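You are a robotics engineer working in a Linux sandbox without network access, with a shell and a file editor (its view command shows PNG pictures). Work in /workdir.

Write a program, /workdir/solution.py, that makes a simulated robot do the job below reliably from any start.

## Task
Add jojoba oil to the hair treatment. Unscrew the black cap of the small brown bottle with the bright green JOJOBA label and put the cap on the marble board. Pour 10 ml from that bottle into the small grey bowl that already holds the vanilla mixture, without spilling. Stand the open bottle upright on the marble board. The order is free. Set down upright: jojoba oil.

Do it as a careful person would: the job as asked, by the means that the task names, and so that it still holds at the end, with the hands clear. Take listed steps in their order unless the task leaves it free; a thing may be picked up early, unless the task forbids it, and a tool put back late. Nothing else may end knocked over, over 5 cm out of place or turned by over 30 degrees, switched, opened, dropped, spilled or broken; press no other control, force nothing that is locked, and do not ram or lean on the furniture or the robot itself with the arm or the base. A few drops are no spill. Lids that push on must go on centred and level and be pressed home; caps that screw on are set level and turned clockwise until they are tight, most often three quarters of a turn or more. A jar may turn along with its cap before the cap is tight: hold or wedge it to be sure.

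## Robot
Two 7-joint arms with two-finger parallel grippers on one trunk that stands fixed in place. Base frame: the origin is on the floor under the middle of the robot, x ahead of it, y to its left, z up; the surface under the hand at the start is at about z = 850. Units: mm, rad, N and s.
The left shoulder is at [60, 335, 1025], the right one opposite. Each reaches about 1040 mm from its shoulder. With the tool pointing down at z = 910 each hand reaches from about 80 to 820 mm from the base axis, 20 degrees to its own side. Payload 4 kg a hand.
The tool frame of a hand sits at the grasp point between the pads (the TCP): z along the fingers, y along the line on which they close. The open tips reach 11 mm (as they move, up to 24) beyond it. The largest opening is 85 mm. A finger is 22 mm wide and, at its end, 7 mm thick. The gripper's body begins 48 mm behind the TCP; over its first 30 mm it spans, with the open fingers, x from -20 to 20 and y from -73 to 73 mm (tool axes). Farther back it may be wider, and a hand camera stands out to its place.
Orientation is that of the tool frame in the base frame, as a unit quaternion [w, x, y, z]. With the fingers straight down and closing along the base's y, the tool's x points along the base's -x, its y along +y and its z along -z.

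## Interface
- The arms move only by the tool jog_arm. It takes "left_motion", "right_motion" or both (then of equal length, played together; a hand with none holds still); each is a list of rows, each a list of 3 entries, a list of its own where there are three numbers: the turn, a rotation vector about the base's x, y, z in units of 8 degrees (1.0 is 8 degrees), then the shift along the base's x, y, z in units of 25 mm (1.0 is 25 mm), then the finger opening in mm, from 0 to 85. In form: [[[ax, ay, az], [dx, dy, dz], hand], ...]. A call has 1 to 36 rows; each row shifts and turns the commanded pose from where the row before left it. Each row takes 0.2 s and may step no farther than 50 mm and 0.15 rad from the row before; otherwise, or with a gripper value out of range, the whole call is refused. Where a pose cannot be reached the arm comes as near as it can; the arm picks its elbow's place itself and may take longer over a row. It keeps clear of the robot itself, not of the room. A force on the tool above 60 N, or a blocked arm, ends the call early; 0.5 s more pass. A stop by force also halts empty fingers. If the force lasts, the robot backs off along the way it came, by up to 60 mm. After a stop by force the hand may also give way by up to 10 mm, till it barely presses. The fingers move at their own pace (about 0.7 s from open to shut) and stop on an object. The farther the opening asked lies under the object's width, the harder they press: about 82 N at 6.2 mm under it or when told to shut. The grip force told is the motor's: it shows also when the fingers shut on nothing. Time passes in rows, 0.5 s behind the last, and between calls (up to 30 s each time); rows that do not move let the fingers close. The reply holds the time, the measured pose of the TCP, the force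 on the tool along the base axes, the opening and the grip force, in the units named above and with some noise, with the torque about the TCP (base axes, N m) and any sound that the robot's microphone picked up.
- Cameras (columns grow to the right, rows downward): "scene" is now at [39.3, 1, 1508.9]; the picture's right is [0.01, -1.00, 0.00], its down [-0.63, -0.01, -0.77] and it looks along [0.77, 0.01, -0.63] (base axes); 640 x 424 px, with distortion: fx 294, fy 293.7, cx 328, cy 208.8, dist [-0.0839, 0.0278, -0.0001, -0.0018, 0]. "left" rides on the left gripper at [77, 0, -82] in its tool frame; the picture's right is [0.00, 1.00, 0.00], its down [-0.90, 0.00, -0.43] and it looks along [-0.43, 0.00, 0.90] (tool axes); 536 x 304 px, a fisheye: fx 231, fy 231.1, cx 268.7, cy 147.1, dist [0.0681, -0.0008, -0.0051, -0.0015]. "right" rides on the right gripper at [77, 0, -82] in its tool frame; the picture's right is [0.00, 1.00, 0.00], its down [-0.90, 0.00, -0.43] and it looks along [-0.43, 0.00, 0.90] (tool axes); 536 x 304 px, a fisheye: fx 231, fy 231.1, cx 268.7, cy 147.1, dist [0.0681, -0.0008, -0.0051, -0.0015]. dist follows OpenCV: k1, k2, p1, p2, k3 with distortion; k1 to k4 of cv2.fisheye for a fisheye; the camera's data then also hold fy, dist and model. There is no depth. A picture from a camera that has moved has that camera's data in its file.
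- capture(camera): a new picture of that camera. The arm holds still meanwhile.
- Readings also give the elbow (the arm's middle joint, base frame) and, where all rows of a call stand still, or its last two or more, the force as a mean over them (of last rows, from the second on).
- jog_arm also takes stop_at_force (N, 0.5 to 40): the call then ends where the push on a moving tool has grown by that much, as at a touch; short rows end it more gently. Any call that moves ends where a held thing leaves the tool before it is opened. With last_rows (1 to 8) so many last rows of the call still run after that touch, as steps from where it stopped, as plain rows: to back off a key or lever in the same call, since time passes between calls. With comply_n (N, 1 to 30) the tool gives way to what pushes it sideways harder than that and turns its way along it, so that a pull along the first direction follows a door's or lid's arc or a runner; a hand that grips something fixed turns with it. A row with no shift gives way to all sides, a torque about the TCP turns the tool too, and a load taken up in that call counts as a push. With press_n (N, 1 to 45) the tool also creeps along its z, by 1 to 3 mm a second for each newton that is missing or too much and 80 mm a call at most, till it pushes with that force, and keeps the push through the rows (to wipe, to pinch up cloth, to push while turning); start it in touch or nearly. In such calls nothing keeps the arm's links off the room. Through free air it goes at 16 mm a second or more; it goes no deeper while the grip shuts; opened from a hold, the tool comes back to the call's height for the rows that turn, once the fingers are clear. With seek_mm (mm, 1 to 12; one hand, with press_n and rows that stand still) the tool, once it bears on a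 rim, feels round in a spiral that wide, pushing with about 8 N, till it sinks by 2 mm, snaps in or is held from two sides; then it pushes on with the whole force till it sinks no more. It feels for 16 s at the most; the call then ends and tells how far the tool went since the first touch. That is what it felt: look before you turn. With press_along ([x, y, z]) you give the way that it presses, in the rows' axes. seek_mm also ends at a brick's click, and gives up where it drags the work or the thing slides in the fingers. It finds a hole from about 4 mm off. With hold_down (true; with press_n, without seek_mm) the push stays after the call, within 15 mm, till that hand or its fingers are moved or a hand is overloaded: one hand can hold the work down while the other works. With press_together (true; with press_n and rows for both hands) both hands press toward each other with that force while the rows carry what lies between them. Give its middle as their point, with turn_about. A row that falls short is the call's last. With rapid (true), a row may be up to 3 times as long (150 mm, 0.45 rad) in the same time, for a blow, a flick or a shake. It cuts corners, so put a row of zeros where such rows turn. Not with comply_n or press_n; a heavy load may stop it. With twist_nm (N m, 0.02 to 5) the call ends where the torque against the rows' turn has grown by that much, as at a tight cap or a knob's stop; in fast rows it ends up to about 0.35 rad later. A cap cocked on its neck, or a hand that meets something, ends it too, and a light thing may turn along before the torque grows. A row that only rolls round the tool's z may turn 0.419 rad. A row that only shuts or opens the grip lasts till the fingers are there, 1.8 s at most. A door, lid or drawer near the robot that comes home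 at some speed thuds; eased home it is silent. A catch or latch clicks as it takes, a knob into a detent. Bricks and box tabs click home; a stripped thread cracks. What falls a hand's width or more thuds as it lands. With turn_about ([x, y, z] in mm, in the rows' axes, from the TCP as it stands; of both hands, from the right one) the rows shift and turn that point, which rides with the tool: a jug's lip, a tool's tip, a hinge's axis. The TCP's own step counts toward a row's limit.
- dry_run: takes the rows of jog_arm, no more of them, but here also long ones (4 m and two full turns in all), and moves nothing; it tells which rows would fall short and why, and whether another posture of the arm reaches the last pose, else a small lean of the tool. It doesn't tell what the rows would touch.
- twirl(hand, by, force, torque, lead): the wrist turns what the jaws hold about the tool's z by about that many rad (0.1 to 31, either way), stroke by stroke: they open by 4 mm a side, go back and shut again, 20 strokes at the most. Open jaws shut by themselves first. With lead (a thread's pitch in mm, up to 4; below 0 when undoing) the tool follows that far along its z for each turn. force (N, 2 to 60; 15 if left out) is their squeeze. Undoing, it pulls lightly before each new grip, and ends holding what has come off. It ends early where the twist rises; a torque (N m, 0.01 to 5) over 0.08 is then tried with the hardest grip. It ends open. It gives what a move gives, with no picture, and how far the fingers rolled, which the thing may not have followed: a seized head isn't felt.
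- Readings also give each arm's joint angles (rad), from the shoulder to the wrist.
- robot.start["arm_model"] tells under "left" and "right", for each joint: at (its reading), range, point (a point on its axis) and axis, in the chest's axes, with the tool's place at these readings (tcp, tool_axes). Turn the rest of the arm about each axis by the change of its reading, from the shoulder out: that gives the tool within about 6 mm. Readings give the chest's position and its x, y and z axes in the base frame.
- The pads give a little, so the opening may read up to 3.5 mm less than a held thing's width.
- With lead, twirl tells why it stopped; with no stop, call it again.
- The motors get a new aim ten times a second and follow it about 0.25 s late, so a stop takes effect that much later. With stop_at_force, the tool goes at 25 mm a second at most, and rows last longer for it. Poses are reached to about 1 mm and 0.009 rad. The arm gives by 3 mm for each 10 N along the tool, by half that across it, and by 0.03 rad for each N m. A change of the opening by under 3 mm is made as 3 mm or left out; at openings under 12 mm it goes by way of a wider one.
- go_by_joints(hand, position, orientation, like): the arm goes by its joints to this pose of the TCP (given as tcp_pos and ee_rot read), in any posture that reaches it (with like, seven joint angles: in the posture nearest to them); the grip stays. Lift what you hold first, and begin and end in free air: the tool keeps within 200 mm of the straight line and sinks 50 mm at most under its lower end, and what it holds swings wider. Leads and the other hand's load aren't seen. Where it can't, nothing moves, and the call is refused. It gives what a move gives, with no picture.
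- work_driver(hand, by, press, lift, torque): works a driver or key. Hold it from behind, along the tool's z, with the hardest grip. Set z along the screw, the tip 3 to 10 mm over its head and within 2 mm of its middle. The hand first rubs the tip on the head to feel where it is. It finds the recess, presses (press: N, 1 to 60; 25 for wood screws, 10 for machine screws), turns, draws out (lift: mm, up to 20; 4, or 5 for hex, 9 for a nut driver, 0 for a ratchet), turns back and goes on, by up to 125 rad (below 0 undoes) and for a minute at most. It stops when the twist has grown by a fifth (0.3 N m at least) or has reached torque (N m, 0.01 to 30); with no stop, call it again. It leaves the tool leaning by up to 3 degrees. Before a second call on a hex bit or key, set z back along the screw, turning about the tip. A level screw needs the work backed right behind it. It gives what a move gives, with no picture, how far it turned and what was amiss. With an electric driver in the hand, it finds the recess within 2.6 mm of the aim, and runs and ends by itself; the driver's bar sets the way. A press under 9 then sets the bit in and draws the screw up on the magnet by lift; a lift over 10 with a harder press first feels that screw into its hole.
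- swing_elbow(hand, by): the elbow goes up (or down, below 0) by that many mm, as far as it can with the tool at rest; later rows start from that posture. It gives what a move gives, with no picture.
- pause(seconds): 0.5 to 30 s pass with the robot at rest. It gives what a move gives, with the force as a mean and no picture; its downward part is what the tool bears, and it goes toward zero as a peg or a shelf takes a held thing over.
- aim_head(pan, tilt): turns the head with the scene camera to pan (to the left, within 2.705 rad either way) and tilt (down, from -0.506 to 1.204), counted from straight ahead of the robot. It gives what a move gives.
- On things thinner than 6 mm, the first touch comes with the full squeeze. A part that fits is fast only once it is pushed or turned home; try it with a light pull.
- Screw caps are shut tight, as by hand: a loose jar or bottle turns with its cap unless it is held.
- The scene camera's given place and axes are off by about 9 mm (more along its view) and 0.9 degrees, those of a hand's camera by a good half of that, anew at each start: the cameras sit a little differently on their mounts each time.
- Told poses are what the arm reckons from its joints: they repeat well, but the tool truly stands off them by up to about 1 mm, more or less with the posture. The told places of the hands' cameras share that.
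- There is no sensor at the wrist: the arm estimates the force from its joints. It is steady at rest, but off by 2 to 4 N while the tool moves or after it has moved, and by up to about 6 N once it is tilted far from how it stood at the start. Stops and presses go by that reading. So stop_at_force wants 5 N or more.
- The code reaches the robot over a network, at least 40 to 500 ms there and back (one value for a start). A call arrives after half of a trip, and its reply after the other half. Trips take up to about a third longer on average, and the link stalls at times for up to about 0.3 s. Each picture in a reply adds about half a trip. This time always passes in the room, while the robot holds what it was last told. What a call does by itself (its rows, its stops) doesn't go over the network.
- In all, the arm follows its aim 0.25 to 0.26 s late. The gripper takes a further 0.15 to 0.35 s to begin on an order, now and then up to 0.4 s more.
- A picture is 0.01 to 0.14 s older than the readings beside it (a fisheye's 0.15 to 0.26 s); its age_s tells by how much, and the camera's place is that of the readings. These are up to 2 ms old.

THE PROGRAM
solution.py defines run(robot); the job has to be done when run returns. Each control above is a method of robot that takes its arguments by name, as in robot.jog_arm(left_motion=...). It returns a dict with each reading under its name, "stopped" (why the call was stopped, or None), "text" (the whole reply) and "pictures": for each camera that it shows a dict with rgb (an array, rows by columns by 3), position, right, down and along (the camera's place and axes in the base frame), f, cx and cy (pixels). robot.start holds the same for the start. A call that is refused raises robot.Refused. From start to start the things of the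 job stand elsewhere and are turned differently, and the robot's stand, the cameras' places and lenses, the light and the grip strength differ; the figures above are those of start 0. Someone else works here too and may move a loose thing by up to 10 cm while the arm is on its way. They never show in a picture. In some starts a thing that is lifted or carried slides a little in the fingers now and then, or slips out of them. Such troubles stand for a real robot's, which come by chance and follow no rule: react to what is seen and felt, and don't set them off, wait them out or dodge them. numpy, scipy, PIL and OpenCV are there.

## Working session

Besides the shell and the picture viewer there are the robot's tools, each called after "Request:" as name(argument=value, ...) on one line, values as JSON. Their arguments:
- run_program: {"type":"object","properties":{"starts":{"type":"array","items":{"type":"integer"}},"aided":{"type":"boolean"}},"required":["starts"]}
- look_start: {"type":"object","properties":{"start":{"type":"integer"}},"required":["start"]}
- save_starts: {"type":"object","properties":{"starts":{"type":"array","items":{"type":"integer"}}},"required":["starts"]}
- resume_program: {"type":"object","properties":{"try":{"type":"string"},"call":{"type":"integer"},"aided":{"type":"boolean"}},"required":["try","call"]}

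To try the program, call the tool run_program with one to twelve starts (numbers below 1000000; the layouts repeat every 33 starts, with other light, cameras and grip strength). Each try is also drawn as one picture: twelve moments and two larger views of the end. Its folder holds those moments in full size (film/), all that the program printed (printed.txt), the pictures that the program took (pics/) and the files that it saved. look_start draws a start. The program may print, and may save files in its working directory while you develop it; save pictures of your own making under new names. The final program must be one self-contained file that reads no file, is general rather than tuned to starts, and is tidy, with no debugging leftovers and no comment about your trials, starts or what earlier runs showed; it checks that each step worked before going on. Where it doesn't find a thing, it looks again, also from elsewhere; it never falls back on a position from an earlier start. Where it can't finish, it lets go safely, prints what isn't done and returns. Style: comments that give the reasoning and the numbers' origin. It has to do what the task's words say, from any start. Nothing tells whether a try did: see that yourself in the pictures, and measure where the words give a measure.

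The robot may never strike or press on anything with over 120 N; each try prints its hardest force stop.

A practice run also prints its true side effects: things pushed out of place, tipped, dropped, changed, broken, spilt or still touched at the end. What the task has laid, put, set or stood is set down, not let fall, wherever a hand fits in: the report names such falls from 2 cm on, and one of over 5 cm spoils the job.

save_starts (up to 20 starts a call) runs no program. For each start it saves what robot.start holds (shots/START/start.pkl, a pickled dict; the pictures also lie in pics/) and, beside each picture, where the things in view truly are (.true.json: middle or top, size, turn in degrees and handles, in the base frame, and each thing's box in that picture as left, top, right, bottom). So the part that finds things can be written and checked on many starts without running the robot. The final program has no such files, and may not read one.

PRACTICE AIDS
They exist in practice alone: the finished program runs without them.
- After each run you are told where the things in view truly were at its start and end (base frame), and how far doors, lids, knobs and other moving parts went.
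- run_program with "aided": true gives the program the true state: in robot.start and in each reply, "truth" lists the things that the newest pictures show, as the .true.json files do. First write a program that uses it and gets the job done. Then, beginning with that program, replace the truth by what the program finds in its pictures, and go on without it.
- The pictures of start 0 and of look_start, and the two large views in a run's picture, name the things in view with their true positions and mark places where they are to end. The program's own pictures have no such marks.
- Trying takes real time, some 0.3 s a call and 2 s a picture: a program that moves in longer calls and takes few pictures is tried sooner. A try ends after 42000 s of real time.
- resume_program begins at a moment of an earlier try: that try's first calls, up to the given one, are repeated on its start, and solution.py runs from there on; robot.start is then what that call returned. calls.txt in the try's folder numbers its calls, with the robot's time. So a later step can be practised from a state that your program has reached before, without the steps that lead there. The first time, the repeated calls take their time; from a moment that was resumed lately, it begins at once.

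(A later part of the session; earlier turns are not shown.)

```bash
cd /workdir && cat src/a_head.py src/b_view.py src/d_shape.py
```

```text
"""Add 10 ml of jojoba oil to the hair treatment.

The right hand takes the bottle from the side and keeps it until it stands on the board. The left hand unscrews the
cap from above and lays it on the board. The right hand's camera sees both the bottle's mouth and the bowl, so the
dose is set by tilting on from where the oil starts to run, and checked by the size of the puddle.

Lengths are in mm and angles in degrees. A pose is (place, axes), in the base frame. The things' shapes were measured
in calibrated pictures; their places are found anew each time.
"""
import collections
import contextlib
import itertools

import cv2
import numpy as np
from scipy import ndimage, signal
from scipy.optimize import least_squares
from scipy.spatial import KDTree
from scipy.spatial.transform import Rotation

UP = np.array([0.0, 0.0, 1.0])
SHOULDER = {"left": np.array([60.0, 335, 1025]), "right": np.array([60.0, -335, 1025])}

# Heights of the table, the board's top, the bowl's rim and the rim of the funnel that stands in a blue bottle.
TABLE, BOARD, RIM, FUNNEL_TOP = 850.0, 868.0, 904.0, 1000.0
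# The jojoba bottle, from its foot: the mouth's height and inner radius, and the height of the cap's top.
MOUTH, LIP_RADIUS, CAP_TOP = 82.0, 7.0, 85.0
CAP_RADIUS, CAP_HEIGHT = 11.3, 14.0
# The board in its own frame: the corners of its dark and its white half, and the hole in its handle (x, y, radius).
DARK_HALF = np.array([(222, 36), (228, 20), (224, -20), (197, -112), (180, -135), (155, -143), (130, -142),
                      (-100, -65), (-128, -47), (-140, -22)], float)
WHITE_HALF = np.array([(-146, 32), (-205, 43), (-223, 55), (-230, 75), (-222, 100), (-205, 114), (-185, 116),
                       (-160, 108), (-128, 95), (-102, 128), (-82, 140), (-55, 144), (-30, 139), (100, 96), (195, 60)])
BOARD_OUTLINE, BOARD_HOLE = np.vstack([DARK_HALF, WHITE_HALF]), (-189, 78, 20)
BOARD_MIDDLE = (38, -5, 0)  # Without the handle.

DOSE = 10.0
# What runs out for each further degree of tilt, and the puddle for a given amount added (ml, radius, height).
# Both were weighed on the kitchen scale, at 0.9 g to the ml.
ML_PER_DEGREE = 1.1
PUDDLES = np.array([(0, 20.9, 876.5), (2.2, 22.9, 878.0), (5.5, 24.9, 879.8), (8.3, 26.7, 881.1), (11.1, 27.9, 882.3),
                    (14.4, 29.0, 883.6), (19, 30.0, 885.3)])


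class Trouble(Exception):
    """A step did not work out; the job goes on from whatever state that has left."""


# ---------------------------------------------------------------------------------------------------------- geometry

def level(heading):
    return np.array([np.cos(np.radians(heading)), np.sin(np.radians(heading)), 0.0])


def bearing(vector):
    return np.degrees(np.arctan2(vector[1], vector[0]))


def apart(a, b):
    """The level distance between places."""
    return np.linalg.norm((a - b)[..., :2], axis=-1)


def at_height(place, height):
    return np.array([place[0], place[1], height], float)


def turned(axis, degrees):
    return Rotation.from_rotvec(np.radians(degrees) * np.asarray(axis, float)).as_matrix()


def facing(heading, pitch):
    """Tool axes with the fingers toward `heading`, `pitch` below level, closing level, the camera on top."""
    ahead, cos, sin = level(heading), np.cos(np.radians(pitch)), np.sin(np.radians(pitch))
    x, z = ahead * sin + UP * cos, ahead * cos - UP * sin
    return np.c_[x, np.cross(z, x), z]


def shifted(pose, shift):
    return pose[0] + shift, pose[1]


def along(start, corners, step, turn):
    """Poses after `start` on straight lines through `corners`, at most `step` mm and `turn` degrees apart."""
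    poses = []
    for a, b in zip([start, *corners], corners):
        shift, spin = b[0] - a[0], Rotation.from_matrix(b[1] @ a[1].T).as_rotvec()
        count = int(np.ceil(max(np.linalg.norm(shift) / step, np.degrees(np.linalg.norm(spin)) / turn, 1)))
        poses += [(a[0] + shift * part, Rotation.from_rotvec(spin * part).as_matrix() @ a[1])
                  for part in np.arange(1, count + 1) / count]
    return poses


def arc(radius, height, first, last, count):
    angles = np.radians(np.linspace(first, last, count))
    return np.c_[radius * np.cos(angles), radius * np.sin(angles), np.full(count, height)]


def circle(radius, height, count):
    return arc(radius, height, 0, 360, count + 1)[:-1]


def grid(centre, half, cell):
    """A level square of points around `centre`, as rows (y) by columns (x) by 3."""
    steps = cell * np.arange(-(half // cell), half // cell + 1)
    return np.asarray(centre, float) + np.dstack([*np.meshgrid(steps, steps), np.zeros((len(steps),) * 2)])


def filled(polygon, size, cell):
    """The mask of a polygon on a square grid of `size` cells whose middle is the origin."""
    corners = np.round(polygon[:, :2] / cell + (size - 1) / 2).astype(np.int32)
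    return cv2.fillPoly(np.zeros((size, size), np.uint8), [corners], 1) > 0


# ---------------------------------------------------------------------------------------------------------- pictures

# A hand's camera in its tool frame, from the robot's description.
CAMERA_AT = np.array([77.0, 0.0, -82.0])
CAMERA_AXES = np.array([[0, 1, 0], [-0.9026, 0, -0.4305], [-0.4305, 0, 0.9026]]).T


class View:
    """A picture with its camera."""

    def __init__(self, picture, mount=np.zeros(6)):
        rgb = picture["rgb"].astype(np.float32)
        # The brighter half of a picture is the white table; scaling it to 200 takes out exposure and colour cast.
        self.rgb = rgb * 200 / rgb[rgb.mean(2) >= np.median(rgb.mean(2))].mean(0)
        self.red, self.green, self.blue = np.moveaxis(self.rgb, 2, 0)
        self.grey = self.rgb.mean(2)
        self.light = np.log(self.grey + 20)  # Steps in it are the same in shadow; the 20 keeps the grain down.
        self.focal = np.array([picture["f"], picture["fy"]])
        self.middle = np.array([picture["cx"], picture["cy"]])
        self.dist, self.fisheye = np.array(picture["dist"], float), picture["model"] == "fisheye"
        self.told = np.array(picture["position"], float), np.c_[picture["right"], picture["down"], picture["along"]]
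        self.remount(mount)

    def remount(self, mount):
        """Correct the camera's told pose, given the motion by which the room seems to be off in its frame."""
        self.axes = self.told[1] @ Rotation.from_rotvec(-mount[3:]).as_matrix()
        self.place = self.told[0] - self.axes @ mount[:3]
        return self

    def project(self, points):
        # The lens polynomials are held level outside the field of view, where they would fold back into it.
        q, k = (np.asarray(points, float) - self.place) @ self.axes, self.dist
        if self.fisheye:
            off = np.maximum(np.hypot(q[..., 0], q[..., 1]), 1e-9)
            angle = np.arctan2(off, q[..., 2])
            gain = np.polyval([k[3], k[2], k[1], k[0], 1], np.minimum(angle, 1.5) ** 2) * angle / off
        else:
            q = q / np.maximum(q[..., 2:], 1e-3)
            gain = np.polyval([k[4], k[1], k[0], 1], np.minimum(q[..., 0] ** 2 + q[..., 1] ** 2, 4))
        return q[..., :2] * gain[..., None] * self.focal + self.middle

    def on_plane(self, pixels, height):
        undistort = cv2.fisheye.undistortPoints if self.fisheye else cv2.undistortPoints
        flat = undistort(((pixels - self.middle) / self.focal).reshape(-1, 1, 2), np.eye(3), self.dist)[:, 0]
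        rays = np.c_[flat, np.ones(len(flat))] @ self.axes.T
        return self.place + rays * (height - self.place[2]) / np.minimum(rays[:, 2:], -1e-3)

    def shows(self, pixels):
        """Which pixels lie in the picture; a fisheye's is black beyond 262 px from its middle."""
        height, width = self.grey.shape
        inside = ((pixels > 3) & (pixels < (width - 4, height - 4))).all(-1)
        return inside & (np.linalg.norm(pixels - self.middle, axis=-1) < (262 if self.fisheye else width))

    def shows_past_fingers(self, pixels):
        """The open fingers fill the picture's lower corners."""
        across, down = np.moveaxis(pixels - self.middle, -1, 0)
        return self.shows(pixels) & (down < np.where(abs(across) < 65, 115, 25))


def sample(layer, pixels):
    return ndimage.map_coordinates(layer, [pixels[..., 1], pixels[..., 0]], order=1, mode="nearest")


def motions(*ranges):
    """All combinations of the given values of a motion: shift x, y, z, then a rotation vector in rad."""
    return np.stack(np.meshgrid(*ranges, *[0.0] * (6 - len(ranges))), -1).reshape(-1, 6)


def moved(frame, motion):
    return frame[0] + frame[1] @ motion[:3], frame[1] @ Rotation.from_rotvec(motion[3:]).as_matrix()


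def fit_outline(view, frame, lines, guesses, spread, within=0.85):
    """The motion of `frame` that lays a thing's outline on the picture's edges, and the share `within` px of them.

    `lines` holds (layer, points in `frame`); each line runs so that the layer is higher on its left in the picture.
    `spread` is how far each part of the motion may be expected to go. Distance along the line of sight changes the
    outline little, so several of the best `guesses` are refined, and so is no motion at all.
    """
    points, cuts = np.vstack([line for _, line in lines]), np.cumsum([len(line) for _, line in lines])[:-1]

    def project(trials):
        local = points @ Rotation.from_rotvec(-trials[:, 3:]).as_matrix() + trials[:, None, :3]
        return view.project(frame[0] + local @ frame[1].T)

    def read(pixels):
        return np.hstack([sample(layer, part) for (layer, _), part in zip(lines, np.split(pixels, cuts, axis=1))])

    def across(trial, edges, sharp):
        return ((project(trial[None])[0] - edges) * normals).sum(1)[sharp]

    def misfit(trial, edges, sharp):
        # Edges are good to about 0.4 px; the logarithm keeps wrong ones from pulling.
        off = across(trial, edges, sharp) / 0.4
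        return np.r_[np.sign(off) * np.sqrt(np.log1p(off ** 2)), trial / spread]

    def refine(motion):
        for reach in (4, 2):
            # Profiles across the lines in tenths of a pixel, with 2 px more at each end for the smoothing.
            pixels, steps = project(motion[None])[0], np.arange(-reach - 2, reach + 2.01, 0.1)
            profiles = read(pixels + steps[:, None, None] * normals)
            rise = 10 * ndimage.gaussian_filter1d(profiles, 7, 0, order=1)[20:-20]
            edges = pixels + steps[20 + rise.argmax(0), None] * normals
            sharp = (rise.max(0) > 1.5) & view.shows(pixels)
            motion = least_squares(misfit, motion, x_scale=spread, args=(edges, sharp)).x
        return motion, np.sum(abs(across(motion, edges, sharp)) < within) / len(points)

    run = np.vstack([np.gradient(part, axis=0) for part in np.split(project(np.zeros((1, 6)))[0], cuts)])
    normals, places = run[:, ::-1] * (1, -1) / np.linalg.norm(run, axis=1, keepdims=True), project(guesses)
    contrast = (read(places + 2 * normals) - read(places - 2 * normals)).clip(-60, 60).mean(1)
    best = guesses[np.argsort(0.3 * np.linalg.norm(guesses / spread, axis=1) - contrast)[[0, 1, 3, 7, 15, 31]]]
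    return max(map(refine, [*best, np.zeros(6)]), key=lambda fit: fit[1] - 0.01 * np.linalg.norm(fit[0] / spread))


def fit_mount(view):
    """How a hand's camera sits on its mount, from the outline of the wide open fingertips (tool frame)."""
    edges = [((-10.45, 42.6, -22.2), (-10.45, 42.6, 7.8), 12), ((-4.45, 42.6, 10.8), (6, 42.6, 10.8), 8),
             ((9, 44.1, 10.8), (9, 49.25, 10.8), 6), ((9, 50.75, 9.3), (9, 50.75, 6.3), 2)]
    finger = [np.linspace(*edge) for edge in edges]
    both = finger + [line[::-1] * (1, -1, 1) for line in finger]
    lines = [(view.grey, (line - CAMERA_AT) @ CAMERA_AXES) for line in both]
    # The description has the mount off by about 5 mm and 0.008 rad; three times that is searched.
    guesses = motions(range(-15, 16), range(-15, 16), range(-20, 21, 2))
    return fit_outline(view.remount(np.zeros(6)), view.told, lines, guesses, np.repeat([20, 0.008], 3))


def slopes(plan, blur):
    """The gradient of a plan as complex numbers, x + iy."""
    down, across = np.gradient(ndimage.gaussian_filter(plan, blur))
    return across + 1j * down


def edge_field(views, cells, blur, faint):
    """For each view, the edges as they would lie on a level grid: of length 1 where well above `faint`."""
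    for view in views:
        pixels = view.project(cells)
        slope = slopes(sample(view.light, pixels), blur)
        yield view.shows(pixels) * slope / np.hypot(abs(slope), faint)


def match(field, pattern):
    """How well an edge pattern fits at each cell, 1 at best."""
    return signal.correlate(field, pattern / abs(pattern).sum(), "same", "fft").real


def peak(scores, cells):
    best = np.unravel_index(np.argmax(scores), scores.shape)
    return scores[best], cells[best]


# ------------------------------------------------------------------------------------------------------ keeping clear

def block(xs, ys, zs, step=12):
    sides = [np.linspace(a, b, int(np.ceil(abs(b - a) / step)) + 1) for a, b in (xs, ys, zs)]
    return np.stack(np.meshgrid(*sides), -1).reshape(-1, 3)


def tube(radius, low, high, step):
    heights = np.linspace(low, high, int(np.ceil((high - low) / step)) + 1)
    return np.vstack([circle(radius, height, max(8, int(2 * np.pi * radius / step))) for height in heights])


def hand_points(opening):
    """Points on the fingers, their links, the palm, the wrist and the camera, in the tool frame."""
    tip, pad = np.interp(opening, [0, 33, 60, 85], [24, 23, 19, 11]), opening / 2
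    link = np.linspace((0, pad + 30, tip - 45), (0, 67, np.interp(opening, [33, 85], [-75, -92])), 6)
    finger = np.vstack([block((-11, 11), (pad, pad + 8), (tip - 38, tip), 8),
                        block((-11, 11), (pad + 13, pad + 13), (tip - 38, tip - 6), 8),
                        link, link + (15, 0, 0), link - (15, 0, 0)])
    return np.vstack([finger, finger * (1, -1, 1), block((-20, 20), (-42, 42), (-100, -48), 20),
                      tube(37, -255, -103, 18), tube(50, -350, -270, 25), block((-55, -55), (-16, 16), (-119, -83)),
                      block((62, 96), (-15, 15), (-116, -85), 17), block((50, 79), (-46, 46), (-165, -143), 23)])


BOTTLE_POINTS = np.vstack([tube(17, 0, 58, 8), tube(10, 68, MOUTH, 8)])
# The cap sits at the very fingertips, its open side 25 mm beyond the tool's point.
CAP_REACH = 25
CAP_POINTS = tube(CAP_RADIUS, CAP_REACH - CAP_HEIGHT, CAP_REACH, 7)


def placed(poses, points):
    return np.vstack([place + points @ axes.T for place, axes in poses])


def gap(aside, above):
    """The least distance to a standing thing, of points that lie so far beside it and so far above its top."""
    return np.where((aside > 0) & (above > 0), np.hypot(aside, above), np.maximum(aside, above)).min()


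def clearance(poses, points, obstacles):
    cloud = placed(poses, points)
    return min(obstacle.gap(cloud) for obstacle in obstacles)


class Round:
    """A round thing, by its radius at some heights."""

    def __init__(self, centre, heights, radii):
        self.centre, self.heights, self.radii = centre, heights, radii

    def aside(self, points):
        return apart(points, self.centre) - np.interp(points[..., 2], self.heights, self.radii)

    def gap(self, points):
        return gap(self.aside(points), points[:, 2] - self.heights[-1])

    def hides(self, eye, points):
        """Which of the points lie at or behind the thing as seen from `eye`."""
        rays, heights = eye - points, np.linspace(points[..., 2].min(), self.heights[-1], 12)
        return np.any([self.aside(points + rays * (z - points[..., 2:]) / rays[..., 2:]) < 5 for z in heights], 0)


class Cloud:
    """A thing given by points on its surface, which may come 8 mm nearer between them."""

    def __init__(self, points):
        self.tree = KDTree(points)

    def gap(self, points):
        return self.tree.query(points, distance_upper_bound=50)[0].min() - 8


def bowl_at(centre):
    return Round(centre, (BOARD, RIM), (30, 38))


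def funnel_at(centre):
    return Round(centre, (950, FUNNEL_TOP - 6, FUNNEL_TOP), (17, 36, 47))  # The rim has a tab on one side.


def bottle_at(foot):
    return Round(foot, foot[2] + np.array([56, 68, CAP_TOP]), (17, 12, 12))


class Board:
    """The marble board, with maps of how far each point is from its edge and from the low things on it."""
    CELL, HALF = 2, 320

    def __init__(self, centre, yaw, views):
        self.put(centre, yaw)
        outline, dark = (filled(polygon, len(self.cells), self.CELL) for polygon in (BOARD_OUTLINE, DARK_HALF))
        hole = apart(self.cells, centre + self.axes @ at_height(BOARD_HOLE, 0)) < BOARD_HOLE[2]
        self.from_edge = self.distance_to(~outline | hole) - self.distance_to(outline)
        # Bright steel can vanish against the white marble from one side, so either view counts. The thresholds lie
        # just over the grain of each half.
        narrow = np.max([self.narrow_features(view) for view in views], 0)
        clutter = (narrow > np.where(self.distance_to(dark) < 10, 0.32, 0.125)) & (self.from_edge > 12)
        self.from_clutter = self.distance_to(clutter | hole)

    def narrow_features(self, view):
        """A spoon or a dropper is narrower than 22 mm, which the marble's broad shades and shadows are not."""
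        pixels = view.project(self.cells)
        plan = ndimage.gaussian_filter(sample(view.light, pixels), 1)
        contrast = ndimage.grey_closing(plan, 11) - ndimage.grey_opening(plan, 11)
        return ndimage.gaussian_filter(contrast, 1) * view.shows_past_fingers(pixels)

    def put(self, centre, yaw):
        self.centre, self.axes = centre, turned(UP, yaw)
        self.cells = centre + grid((0, 0, 0), self.HALF, self.CELL) @ self.axes.T

    def distance_to(self, region):
        return ndimage.distance_transform_edt(~region) * self.CELL

    def read(self, layer, points):
        pixels = (((points - self.centre) @ self.axes)[..., :2] + self.HALF) / self.CELL
        return sample(layer, pixels[None])[0]

    def margin(self, points):
        """How far inside the edge the points lie; below 0 off the board."""
        return self.read(self.from_edge, points)

    def gap(self, points):
        from_side = np.min(-self.margin(points), where=points[:, 2] < BOARD - 5, initial=np.inf)
        from_things = gap(self.read(self.from_clutter, points), points[:, 2] - (BOARD + 26))  # The spoon is 21 mm high.
        return min(from_side, from_things)

    def spots(self):
        """Places 12 mm apart on the board's body with room for the bottle, and how safe each is.

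        The end of a handle may still have been missed, so distance from clutter counts up to 70 mm.
        """
        cells, edge, clutter = (layer[::6, ::6] for layer in (self.cells, self.from_edge, self.from_clutter))
        outward = apart(cells, self.centre + self.axes @ BOARD_MIDDLE)
        free = (np.minimum(edge, clutter) >= 25) & (outward < 140)
        return zip(cells[free], (np.minimum(edge, 45) + np.minimum(clutter, 70) - outward / 5)[free])
```

```bash
cd /workdir && cat src/f_job.py
```

```text
# ------------------------------------------------------------------------------------------------------------ the job

# The right hand in the frame of the bottle's foot (x is the hand's heading). The pads take the straight part of the
# glass; pointing 20 degrees down keeps the wrist above the things on the board.
SIDE_GRIP = 34 * UP - 8 * facing(0, 20)[:, 2], facing(0, 20)
# Each hand waits on its own side, out of the other's way. From OVERVIEW the right one sees all the table in reach.
REST = {"left": (np.array([430.0, 360, 1150]), facing(-50, 90)),
        "right": (np.array([430.0, -400, 1150]), facing(0, 45))}
OVERVIEW = np.array([500.0, -170, 1200]), facing(0, 45)
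HIGH = FUNNEL_TOP + 110  # A swing by the joints may sink by 50 mm, and the fingers reach 24 mm farther down.
ASIDES = (-30, 10, -60, 40)  # The sides to look from, counted from the line of the shoulder to the thing.
# The left hand's pitches at the cap. The flatter it is, the farther it reaches; at FLAT its body just clears the table.
FLAT = 35
PITCHES = (FLAT, 46, 50, 56, 62, 70, 80, 90, 105, 115, 123)
TILTS = np.array([0, 15, 30, 45, 55, 65, 75, 85, 95, 105.0])


class Pour:
    """A way to pour: the bottle leans to one `side` of the hand's heading and turns about its lip, over the bowl."""

    def __init__(self, job, heading, side, heights):
        self.job, self.bowl, self.heading, self.side, self.heights = job, job.bowl, heading, side, heights
        # With the bottle upright the wrist bends by 55 degrees at most; the rest of the heading comes with the tilt.
        straight = bearing(self.bowl - SHOULDER["right"])
        self.first_heading = np.clip(heading, straight - 55, straight + 55)

    def pose(self, tilt, height=None):
        """The hand's pose with the lip at `height` over the rim, 8 mm short of the middle as the stream curves."""
        height = np.interp(tilt, TILTS, self.heights) if height is None else height
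        heading = np.interp(tilt, (0, 55), (self.first_heading, self.heading))
        toward = level(heading + self.side)
        tilted = turned(np.cross(UP, toward), tilt)
        lip = at_height(self.bowl, RIM + height) - 8 * toward
        return self.job.holding(lip - tilted @ (MOUTH * UP + LIP_RADIUS * toward), heading, tilted)

    def raise_over(self, obstacles, points, room, below_tilt, step):
        """Raise the lip until hand and bottle keep `room` mm from the obstacles; it never climbs as the tilt grows."""
        for index in np.flatnonzero(TILTS < below_tilt):
            for self.heights[index] in self.heights[index] + np.arange(0, 160, step):
                if clearance([self.pose(TILTS[index])], points, obstacles) >= room:
                    break
        self.heights = np.maximum.accumulate(self.heights[::-1])[::-1]


class Job:
    def __init__(self, robot):
        readings = dict(robot.start)
        self.left, self.right = Arm(robot, "left", readings), Arm(robot, "right", readings)
        self.board = self.bowl = self.funnel = None
        self.bottle = self.cap = None  # Where each was seen to stand; None while it is held or has to be looked for.
        # The bottle's foot and the hand's heading: when it was first taken, and while it is held but not yet lifted.
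        self.home = self.stand = None
        self.grip = SIDE_GRIP
        self.tried = []  # Spots of the board where something has been lowered.
        self.cap_pitch = self.cap_upright = None  # The hand's pitch for letting go of it, and how it was when taken.
        self.cap_laid = self.cap_checked = False
        self.opened, self.poured = False, None
        self.tilt, self.end_tilt = 55.0, None  # The steepest tilt so far, and the one that gives the dose.
        labels = (spot_label(View(picture), TABLE) for picture in robot.start["pictures"].values())
        self.right.clue = next((foot for foot in labels if foot is not None), at_height(OVERVIEW[0], TABLE))

    # Planning

    def holding(self, foot, heading, tilted=np.eye(3)):
        axes = tilted @ turned(UP, heading)
        return foot + axes @ self.grip[0], axes @ self.grip[1]

    def held_bottle(self):
        place, axes = self.right.pose
        return place - axes @ self.grip[1].T @ self.grip[0], axes @ self.grip[1].T

    def note_grip(self, foot, axes):
        self.grip = (self.right.place - foot) @ axes, axes.T @ self.right.pose[1]

    def points(self, arm):
        if not arm.holds:
            return hand_points(arm.opening)
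        load = CAP_POINTS if arm is self.left else (BOTTLE_POINTS - self.grip[0]) @ self.grip[1]
        return np.vstack([hand_points(arm.load), load])

    def tall_things(self):
        return [bowl_at(self.bowl), funnel_at(self.funnel)] + ([] if self.bottle is None else [bottle_at(self.bottle)])

    def obstacles(self, arm):
        other = self.right if arm is self.left else self.left
        known = [] if self.board is None else [self.board, *self.tall_things()]
        return [Cloud(placed([other.pose], self.points(other))), *known]

    def on_board(self, foot):
        return foot is not None and self.board.margin(foot) > 10

    def free_spots(self):
        taken = self.tried + ([] if self.cap is None else [self.cap])
        return [spot for spot in self.board.spots() if all(apart(spot[0], other) > 50 for other in taken)]

    def route(self, arm, end):
        """Up, across and down to `end`: the lowest such way with 15 mm to spare, since a load may slip; or None."""
        points, things, rises = self.points(arm), self.obstacles(arm), range(0, 221, 20)
        at_ends = clearance([arm.pose, end], points, things)
        for first, last in sorted(itertools.product(rises, rises), key=sum):
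            way = [arm.drawn_in(shifted(arm.pose, first * UP)), arm.drawn_in(shifted(end, last * UP)), end]
            if placed(way[:2], points)[:, 2].min() < BOARD + 38:  # Above anything that lies about, seen or not.
                continue
            across = along(way[0], way[1:2], 15, 4)
            steep = along(arm.pose, way[:1], 15, 4) + along(way[1], [end], 15, 4)
            if (arm.reaches(across) and clearance([way[0], *across], points, things) >= 15
                    and clearance(steep, points, things) >= min(at_ends - 2, 10)):
                return way
        return None

    def choose(self, arm, *choices):
        """The best feasible plan (merit, poses, label) of the first choice with one: its label and the way there."""
        for plans in choices:
            plans = sorted(plans, key=lambda plan: -plan[0])
            for _, poses, label in plans[:6] + plans[6::max(len(plans) // 12, 1)]:  # Neighbours tend to fail alike.
                way = self.route(arm, poses[0])
                if way and arm.can_follow(way + poses[1:]):
                    return label, way
        raise Trouble(f"there is no clear way for the {arm.side} hand")

    def cap_plans(self, spots, asides, best, within, rise):
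        """Poses of the left hand with the cap at one of `spots`, and its pitch `within` so much of `best`."""
        points, things = hand_points(44), self.obstacles(self.left)
        for (spot, merit), pitch, aside in itertools.product(spots, PITCHES, asides):
            # A flat hand comes only from the robot's side, where nothing stands under the wrist.
            if abs(pitch - best) > within or pitch < 50 and abs(aside) > 45:
                continue
            heading = bearing(spot - SHOULDER["left"]) + aside
            axes, cos, sin = facing(heading, pitch), np.cos(np.radians(pitch)), np.sin(np.radians(pitch))
            # A leaning hand is raised by its fingers' half width, and goes on to cover the cap's middle again.
            pose = spot - CAP_REACH * axes[:, 2] + 11 * abs(cos) * UP + 10 * sin * cos * level(heading), axes
            if self.left.reaches([pose, shifted(pose, 40 * UP)]) and (room := clearance([pose], points, things)) > 3:
                above, awkward = self.left.drawn_in(shifted(pose, rise * UP)), 6 * abs(pitch - best) + abs(aside)
                yield merit + min(room, 25) - 0.05 * awkward, [above, pose], (spot, pitch, pose)

    def bottle_plans(self):
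        points, opened, things = self.points(self.right), hand_points(60), self.obstacles(self.right)
        for (spot, safety), aside in itertools.product(self.free_spots(), range(-75, 76, 15)):
            heading = bearing(spot - SHOULDER["right"]) + aside
            pose = self.holding(spot, heading)
            if self.right.reaches([pose, shifted(pose, 100 * UP)]):
                room = min(clearance([pose], points, things), clearance([pose], opened, things))
                if room > 3:
                    merit = min(room, 22) + 0.3 * safety - 0.05 * abs(aside)
                    if not self.on_board(self.cap):  # Leave it the spots that the left hand can reach.
                        merit += 0.05 * apart(spot, SHOULDER["left"])
                    yield merit, [shifted(pose, 40 * UP), pose], (spot, heading)

    def pour_plans(self):
        """Leaning 65 degrees off the heading is mostly a roll of the wrist and keeps the bowl in the camera's view.

        Leaning farther aside gets round the funnel better, but the lip has to stay higher.
        """
        points, bowl, funnel = self.points(self.right), bowl_at(self.bowl), funnel_at(self.funnel)
        low_things = Round(self.bowl, (BOARD, BOARD + 29), (1000, 1000))
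        for side in (65, -65, 74, -74, 83, -83):
            lowest = Pour(self, 0, side, np.full(len(TILTS), 20.0))
            lowest.raise_over([bowl, low_things], points, 7, below_tilt=180, step=2)
            straight = bearing(self.bowl - SHOULDER["right"]) - bearing(lowest.pose(88)[1][:, 2])
            for aside in range(-80, 81, 5):
                pour = Pour(self, straight + aside, side, lowest.heights.copy())
                if not self.right.reaches([pour.pose(88)]):
                    continue
                pour.raise_over([bowl, funnel], points, 20, below_tilt=55, step=10)  # No oil runs yet, so be generous.
                poses = [pour.pose(tilt) for tilt in range(0, 106, 5)]
                if self.right.reaches(poses) and (room := clearance(poses, points, [funnel])) >= 8:
                    merit = min(room, 35) - 1.3 * abs(side) - 0.15 * abs(aside) - 0.05 * pour.heights[0]
                    yield merit, [pour.pose(tilt) for tilt in TILTS], pour

    # Looking

    def view_of(self, target, aside):
        """A picture from 430 mm off and 55 degrees up, with `target` above the middle, clear of the fingers."""
        heading = bearing(target - SHOULDER["right"]) + aside
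        camera = at_height(target, BOARD) - 430 * facing(heading, 55)[:, 2]
        with contextlib.suppress(Trouble):  # If the arm can't get there, the next side may do.
            self.right.swing_to((camera - facing(heading, 44) @ CAMERA_AT, facing(heading, 44)))
        return self.right.look()

    def see_bottle(self, view):
        """The upright bottle: where its green shows, or, as the label's sides are white, where it was last."""
        label = spot_label(view, BOARD)
        label = label if self.on_board(label) else spot_label(view, TABLE)
        last = at_height(self.right.clue, BOARD if self.on_board(self.right.clue) else TABLE)
        self.right.clue = last if label is None else label
        return fit_standing(view, self.right.clue, not self.opened)

    def see_cap(self, views, near, reach):
        return find_cap(views, near, reach, self.board, self.tall_things())

    def look_down_on_cap(self):
        """With the fingers 48 degrees down, the camera is straight over the tool's point and sees what is under it."""
        left = self.left
        left.swing_to((at_height(left.clue, HIGH), facing(bearing(left.clue - SHOULDER["left"]), 48)))
        view = left.look()
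        self.follow_things(view)
        self.cap = self.see_cap([view], left.clue, reach=50)
        return view

    def follow_things(self, view):
        """Keep up with a bowl or funnel that someone has moved; return whether the bowl shows."""
        bowl, funnel = follow(find_bowl, view, self.bowl), follow(find_funnel, view, self.funnel)
        if bowl is not None and apart(bowl, self.bowl) > 15:
            score, centre, yaw = find_board([view])
            if score > BOARD_SHOWS and apart(centre, self.board.centre) < 130:
                self.board.put(centre, yaw)
        self.bowl = self.bowl if bowl is None else bowl
        self.funnel = self.funnel if funnel is None or apart(funnel, self.funnel) < 15 else funnel
        return bowl is not None

    def watch_bottle(self):
        """A picture of the held bottle. The fit strays by up to 3 mm at the ends, so from 4 mm on it has slid."""
        view, frame, ends = self.right.look(), self.held_bottle(), np.outer((0, MOUTH), UP)
        seen = fit_held(view, frame)
        if seen is not None and np.linalg.norm(placed([seen], ends) - placed([frame], ends), axis=1).max() > 4:
            self.note_grip(*seen)
        return view

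    # Steps

    def survey(self):
        """Find the board and what stands on it, in two views at a time."""
        self.left.swing_to(REST["left"])
        self.right.swing_to(OVERVIEW)
        views = [self.right.look()]
        centre, funnel = find_board(views)[1], (0, None)
        for aside in ASIDES:
            target, views = centre, [views[-1], self.view_of(centre, aside)]
            board_score, centre, yaw = find_board(views)
            bowl_score, bowl = find_bowl(views, centre, 220)
            funnel = max(find_funnel(views, centre, 220), funnel, key=lambda fit: fit[0])
            found = board_score > BOARD_SHOWS and apart(centre, target) < 100 and bowl_score > RING_SHOWS
            if found and (funnel[0] > RING_SHOWS or aside == ASIDES[-1]):
                self.board, self.bowl, self.funnel = Board(centre, yaw, views), bowl, funnel[1]
                return
        raise Trouble("the marble board with the bowl does not show")

    def locate_bottle(self):
        for aside in ASIDES:
            self.bottle = self.see_bottle(self.view_of(self.right.clue, aside))
            if self.bottle is not None:
                return
        raise Trouble("no upright jojoba bottle shows")

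    def locate_cap(self):
        """It can roll half a metre. Only what lies on the surface shows at one place from two sides."""
        for shift in ((0, 0, 0), (-80, 330, 0), (-80, -330, 0)):
            near = self.left.clue + shift
            for views in itertools.pairwise(self.view_of(near, aside) for aside in ASIDES):
                self.cap = self.see_cap(views, near, reach=300)
                if self.cap is not None:
                    return
        raise Trouble("the cap does not show")

    def take_bottle(self):
        """Close in from behind, looking on the way. The first stop is above a bottle that was moved meanwhile."""
        def approach():
            grasp, stops = self.holding(foot, heading), ((200, 90), (90, 70), (20, 70), (0, 0))
            return [shifted(grasp, rise * UP - back * level(heading)) for rise, back in stops]

        right, foot, self.bottle, self.grip = self.right, self.bottle, None, SIDE_GRIP
        for aside in (-30, -15, -40, 0, -55, 15, 30, 45):
            heading = bearing(foot - SHOULDER["right"]) + aside
            far, *way = approach()
            if right.reaches(way) and clearance(along(far, way, 20, 5), hand_points(85), self.obstacles(right)) >= 15:
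                right.swing_to(far)
                if right.can_follow(way):
                    break
        else:
            raise Trouble("there is no clear way to the bottle")
        for stop in (1, 2):
            right.go(approach()[stop])
            was, foot = foot, self.see_bottle(right.look())
            if foot is None or apart(foot, was) > 20:
                raise Trouble("the bottle is no longer at its place")
        right.go(approach()[3], step=12)
        right.grip(0)
        if not 29 < right.width < 37:  # The glass is 33 mm across, and the pads give.
            raise Trouble("the bottle is not in the fingers")
        right.load, self.stand, self.home = right.width, (foot, heading), self.home or (foot, heading)
        foot = fit_standing(right.look(), foot, not self.opened)
        if foot is not None:
            self.note_grip(foot, turned(UP, heading))

    def unscrew(self):
        """The right hand holds the bottle still on the table. The left one, turned away from it, works the cap."""
        left, (foot, frame) = self.left, self.held_bottle()
        axes = facing(bearing(frame[:, 0]) - 50, 90)
        left.opening = 40
        left.go((foot + 200 * UP, axes), step=40)
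        left.go((foot + (CAP_TOP + 10) * UP, axes), step=15)
        for _ in range(12):
            # One twirl is kept to 100 degrees, or the left camera would swing round into the right hand.
            stopped = left.call("twirl", hand="left", by=-1.75, lead=-3, force=30, torque=1.5)
            if "come off" in stopped and self.lift_cap():
                left.go((left.place, axes), turn=10)
                return
            left.grip(34)
            left.go((left.place, axes), turn=22)
        raise Trouble("the cap does not come off")

    def lift_cap(self):
        """Whether the cap lifts freely. To a twirl, a slide in the fingers feels like the end of the thread."""
        left, seat = self.left, self.left.pose
        left.load, left.opening = 2 * CAP_RADIUS, 2 * CAP_RADIUS - 5
        self.opened, self.cap_pitch, self.cap_upright = True, 90, True
        left.go(shifted(seat, 35 * UP), step=3, stop_at_force=8)
        self.opened = left.place[2] > seat[0][2] + 30
        if not self.opened:
            left.go(seat, step=3)
        return self.opened

    def put_cap(self):
        """On the board if the cap is upright and the arm reaches there; else on the table, to take it anew."""
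        left = self.left
        board = [(spot, 0.3 * safety - 0.03 * apart(spot, left.place)) for spot, safety in self.free_spots()]
        table = [(self.home[0] + away * level(90), -0.03 * away) for away in (0, 40, 80, 120)]
        table = [(spot, merit) for spot, merit in table if self.board.margin(spot) < -45]
        # Let go on its edge, it falls back from 28 degrees with a wide margin; from 44 it can tip over.
        plans = (self.cap_plans(spots, (0, -30, 30), self.cap_pitch, within=28, rise=40)
                 for spots in ([board, table] if self.cap_upright else [table]))
        (spot, _, pose), way = self.choose(left, *plans)
        left.go(*way)
        self.tried.append(spot)
        left.touch_down(pose, slack=18)  # It may have slid to the very tips.
        left.grip(44)
        left.clue, self.cap_laid = spot, True
        self.withdraw(left)

    def check_cap(self):
        """The cap has to be upright on the board, and set down there rather than fallen. Else it is taken up again."""
        self.right.swing_to(REST["right"])
        self.left.clue = self.cap
        view = self.look_down_on_cap()
        if self.cap is None or apart(self.cap, self.left.clue) > 20:
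            raise Trouble("the cap is no longer at its place")
        cap = fit_cap(view, self.cap)
        self.cap_checked = cap.upright and self.cap_laid and self.on_board(cap.foot)
        if self.cap_checked:
            self.left.swing_to(REST["left"])
        else:
            self.take_cap(cap)

    def take_cap(self, cap):
        """An upright cap is taken at a lean, from which it can be set down near or far.

        A tipped one is taken with the hand flat and let go with the fingers pointing down and back, which rolls it by
        a quarter turn; three of these right it at the worst. That is done where the bottle stood, as there is room.
        Elsewhere the cap is taken from above.
        """
        left = self.left
        best = 90 if apart(cap.foot, self.home[0]) > 170 else 56 if cap.upright else FLAT
        asides = range(-90, 91, 15)
        if cap.axis is not None:  # The fingers close across its round.
            asides = [(cap.axis - bearing(cap.foot - SHOULDER["left"]) + 90) % 180 - 90]
        (_, pitch, pose), way = self.choose(left, self.cap_plans([(cap.foot, 0)], asides, best, within=55, rise=100))
        left.go(*way)
        view = left.look()
        foot, self.cap, self.cap_laid = self.see_cap([view], cap.foot, reach=30), None, False
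        if foot is None or apart(foot, cap.foot) > 10:
            raise Trouble("the cap is no longer at its place")
        pose = shifted(pose, fit_cap(view, foot).foot - cap.foot + UP)  # The tips stay 2 mm off the surface.
        left.opening = 44
        left.go(shifted(pose, 35 * UP))
        left.go(pose, step=6)
        left.grip(0)
        if not 11 < left.width < 28:  # It may also be held by its ends.
            raise Trouble("the cap is not in the fingers")
        left.load, self.cap_upright = left.width, cap.upright
        self.cap_pitch = pitch + 90 * (pitch == FLAT and not cap.upright)
        self.tried = [spot for spot in self.tried if apart(spot, foot) > 50]
        left.go(shifted(pose, 40 * UP), step=8)

    def lift_bottle(self):
        """Straight up, so that it lands on its foot if the grip is poor. If it then hangs low, it is taken anew."""
        right = self.right
        if not self.cap_laid and is_capped(right.look(), self.held_bottle()[0]):
            self.opened, self.cap = False, None
            raise Trouble("the cap has stayed on the bottle")
        stand, self.stand = self.stand, None
        right.go(shifted(right.pose, 60 * UP), step=10)
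        self.watch_bottle()
        if self.grip[0][2] > SIDE_GRIP[0][2] + 12:  # From there on the pads reach past the straight part of the glass.
            right.touch_down(self.holding(*stand), slack=6)
            right.grip(60)
            raise Trouble("the bottle has slid down in the fingers")

    def pour(self):
        right = self.right
        pour, way = self.choose(right, self.pour_plans())
        right.go(*way, step=20, turn=4)
        self.watch_bottle()
        try:
            self.sight_bowl(pour)
            self.dose(pour)
        finally:
            if right.holds:
                self.tilt_to(pour, 0, turn=4)

    def tilt_to(self, pour, tilt, turn, wait=0):
        """Tilt at `turn` degrees a row, stand still for `wait` rows, and look."""
        now = np.degrees(np.arccos(min(self.held_bottle()[1][2, 2], 1)))
        tilts = [*np.linspace(now, tilt, int(abs(tilt - now) // 8) + 2)[1:], *[tilt] * wait]
        self.right.go(*map(pour.pose, tilts), step=15, turn=turn)
        return self.watch_bottle()

    def sight_bowl(self, pour):
        """At 45 degrees the oil is still in the bottle, and the camera looks past the neck into the bowl."""
        view, farther = self.tilt_to(pour, 45, turn=4), [100 * UP, 100 * UP - 100 * level(pour.heading)]
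        while not self.follow_things(view):
            if not farther:
                raise Trouble("the bowl does not show")
            self.right.go(self.right.drawn_in(shifted(pour.pose(45), farther.pop(0))), step=15)
            view = self.right.look()
        if apart(self.bowl, pour.bowl) > 15:
            raise Trouble("the bowl has been moved")
        pour.bowl = self.bowl

    def dose(self, pour):
        """Feel for the tilt at which the oil starts to run, which depends on the filling, and go on from there."""
        while self.end_tilt is None:
            # The bottle's shoulder holds the oil back until near level, so that is where the steps are finest.
            self.tilt += 5 if self.tilt < 70 else 2.5 if self.tilt < 77 else 1
            if self.tilt > TILTS[-1]:
                raise Trouble("no oil runs out")
            view = self.tilt_to(pour, self.tilt, turn=2, wait=4)
            if is_wet(view, self.bowl):
                self.end_tilt = self.tilt + (DOSE - measure_oil(view, self.bowl)) / ML_PER_DEGREE
        for _ in range(3):
            self.tilt_to(pour, self.tilt, turn=2)
            while self.tilt < min(self.end_tilt, TILTS[-1]):
                # Half a degree a second keeps the stream thin; it takes 3 s to die away.
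                self.tilt = min(self.tilt + 3, self.end_tilt)
                self.tilt_to(pour, self.tilt, turn=0.1, wait=15 * (self.tilt == self.end_tilt))
            amount = measure_oil(self.tilt_to(pour, 55, turn=3, wait=10), self.bowl)
            if amount > DOSE - 1.5:  # The puddle tells the amount to about 1 ml.
                break
            self.end_tilt += (DOSE - amount) / ML_PER_DEGREE
        self.poured = amount

    def put_bottle(self):
        right = self.right
        (spot, heading), way = self.choose(right, self.bottle_plans())
        right.go(*way, step=20, turn=4)
        self.watch_bottle()
        self.tried.append(spot)
        right.touch_down(self.holding(spot, heading), slack=6)
        right.grip(60)
        self.rise(right)

    def set_aside(self, arm):
        """The last resort: the bottle goes back to where it stood, the cap on the table beside that."""
        foot, heading = self.home
        beside = foot + 90 * level(90) + CAP_REACH * UP, REST["left"][1]
        way = self.route(arm, shifted(beside if arm is self.left else self.holding(foot, heading), 30 * UP))
        if way:
            arm.go(*way, step=20, turn=4)

    def rise(self, arm):
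        """Take an opened hand up out of the things, straight or first back, whichever has more room."""
        def crowding(way):
            return sum(max(15 - clearance([pose], points, things), 0) ** 2 for pose in along(arm.pose, way, 10, 5))

        points, things, axes = self.points(arm), self.obstacles(arm), arm.pose[1]
        heading = bearing(axes[:, 0] + axes[:, 2])
        if arm is self.left and axes[2, 0] < 0:  # Rising with the fingers pointing back, the wrist would meet its stop.
            axes = facing(heading, 90)
        firsts = [arm.place + up * UP - back * level(heading) for up, back in ((60, 0), (30, 50), (50, 100))]
        first, top = min(([arm.drawn_in((place, axes)), arm.drawn_in((at_height(place, max(place[2], HIGH)), axes))]
                          for place in firsts), key=crowding)
        arm.go(first, step=10)
        arm.go(top)
        arm.grip(85)

    def withdraw(self, arm):
        """Let go safely and return to rest. What is still between the fingers is first lowered until it bears."""
        if arm.width > arm.opening + 3:
            arm.load = None
            for _ in range(2):
                arm.go((at_height(arm.place, TABLE + 20), arm.pose[1]), step=2, stop_at_force=6)
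        if arm.opening < 50:
            arm.grip(np.clip(arm.width + 28, 50, 85))
        if arm.place[2] < HIGH - 10 or arm.opening < 85:
            self.rise(arm)
            if arm is self.left and self.opened:
                self.look_down_on_cap()
        arm.swing_to(REST[arm.side])

    def next_step(self):
        if self.board is None:
            return self.survey
        if self.left.holds:
            return self.put_cap
        if self.right.holds and self.stand is not None:
            return self.lift_bottle if self.opened else self.unscrew
        if self.right.holds:
            return self.pour if self.poured is None else self.put_bottle
        if self.bottle is None:
            return self.locate_bottle
        if self.poured is None or not self.on_board(self.bottle):
            return self.take_bottle
        if self.cap is None:
            return self.locate_cap
        return None if self.cap_checked else self.check_cap

    def undone(self):
        parts = {"unscrew the cap": self.opened, "set the cap upright on the board": self.cap_checked,
                 f"pour {DOSE:.0f} ml": self.poured is not None and abs(self.poured - DOSE) < 2.5,
                 "stand the bottle on the board": self.on_board(self.bottle)}
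        return [part for part, done in parts.items() if not done]


def attempt(step, *arguments):
    try:
        step(*arguments)
    except Trouble as trouble:
        print(f"{step.__name__}: {trouble}")
        return False
    return True


def run(robot):
    job, failures = Job(robot), collections.Counter()
    arms = job.left, job.right
    for _ in range(40):  # Ten steps do the job if nothing goes wrong.
        step = job.next_step()
        if step is None or failures[step] == 5:
            break
        if not attempt(step):
            failures[step] += 1
            for arm in arms:
                if not arm.holds and not attempt(job.withdraw, arm):
                    attempt(job.withdraw, arm)
    for arm in arms:
        if arm.holds:
            attempt(job.set_aside, arm)
            attempt(job.withdraw, arm)
    if job.poured is not None:
        print(f"The puddle shows {job.poured:.1f} ml of oil.")
    print("Not done, or not seen to be: " + ", ".join(job.undone()) + "." if job.undone() else "All is done.")
```

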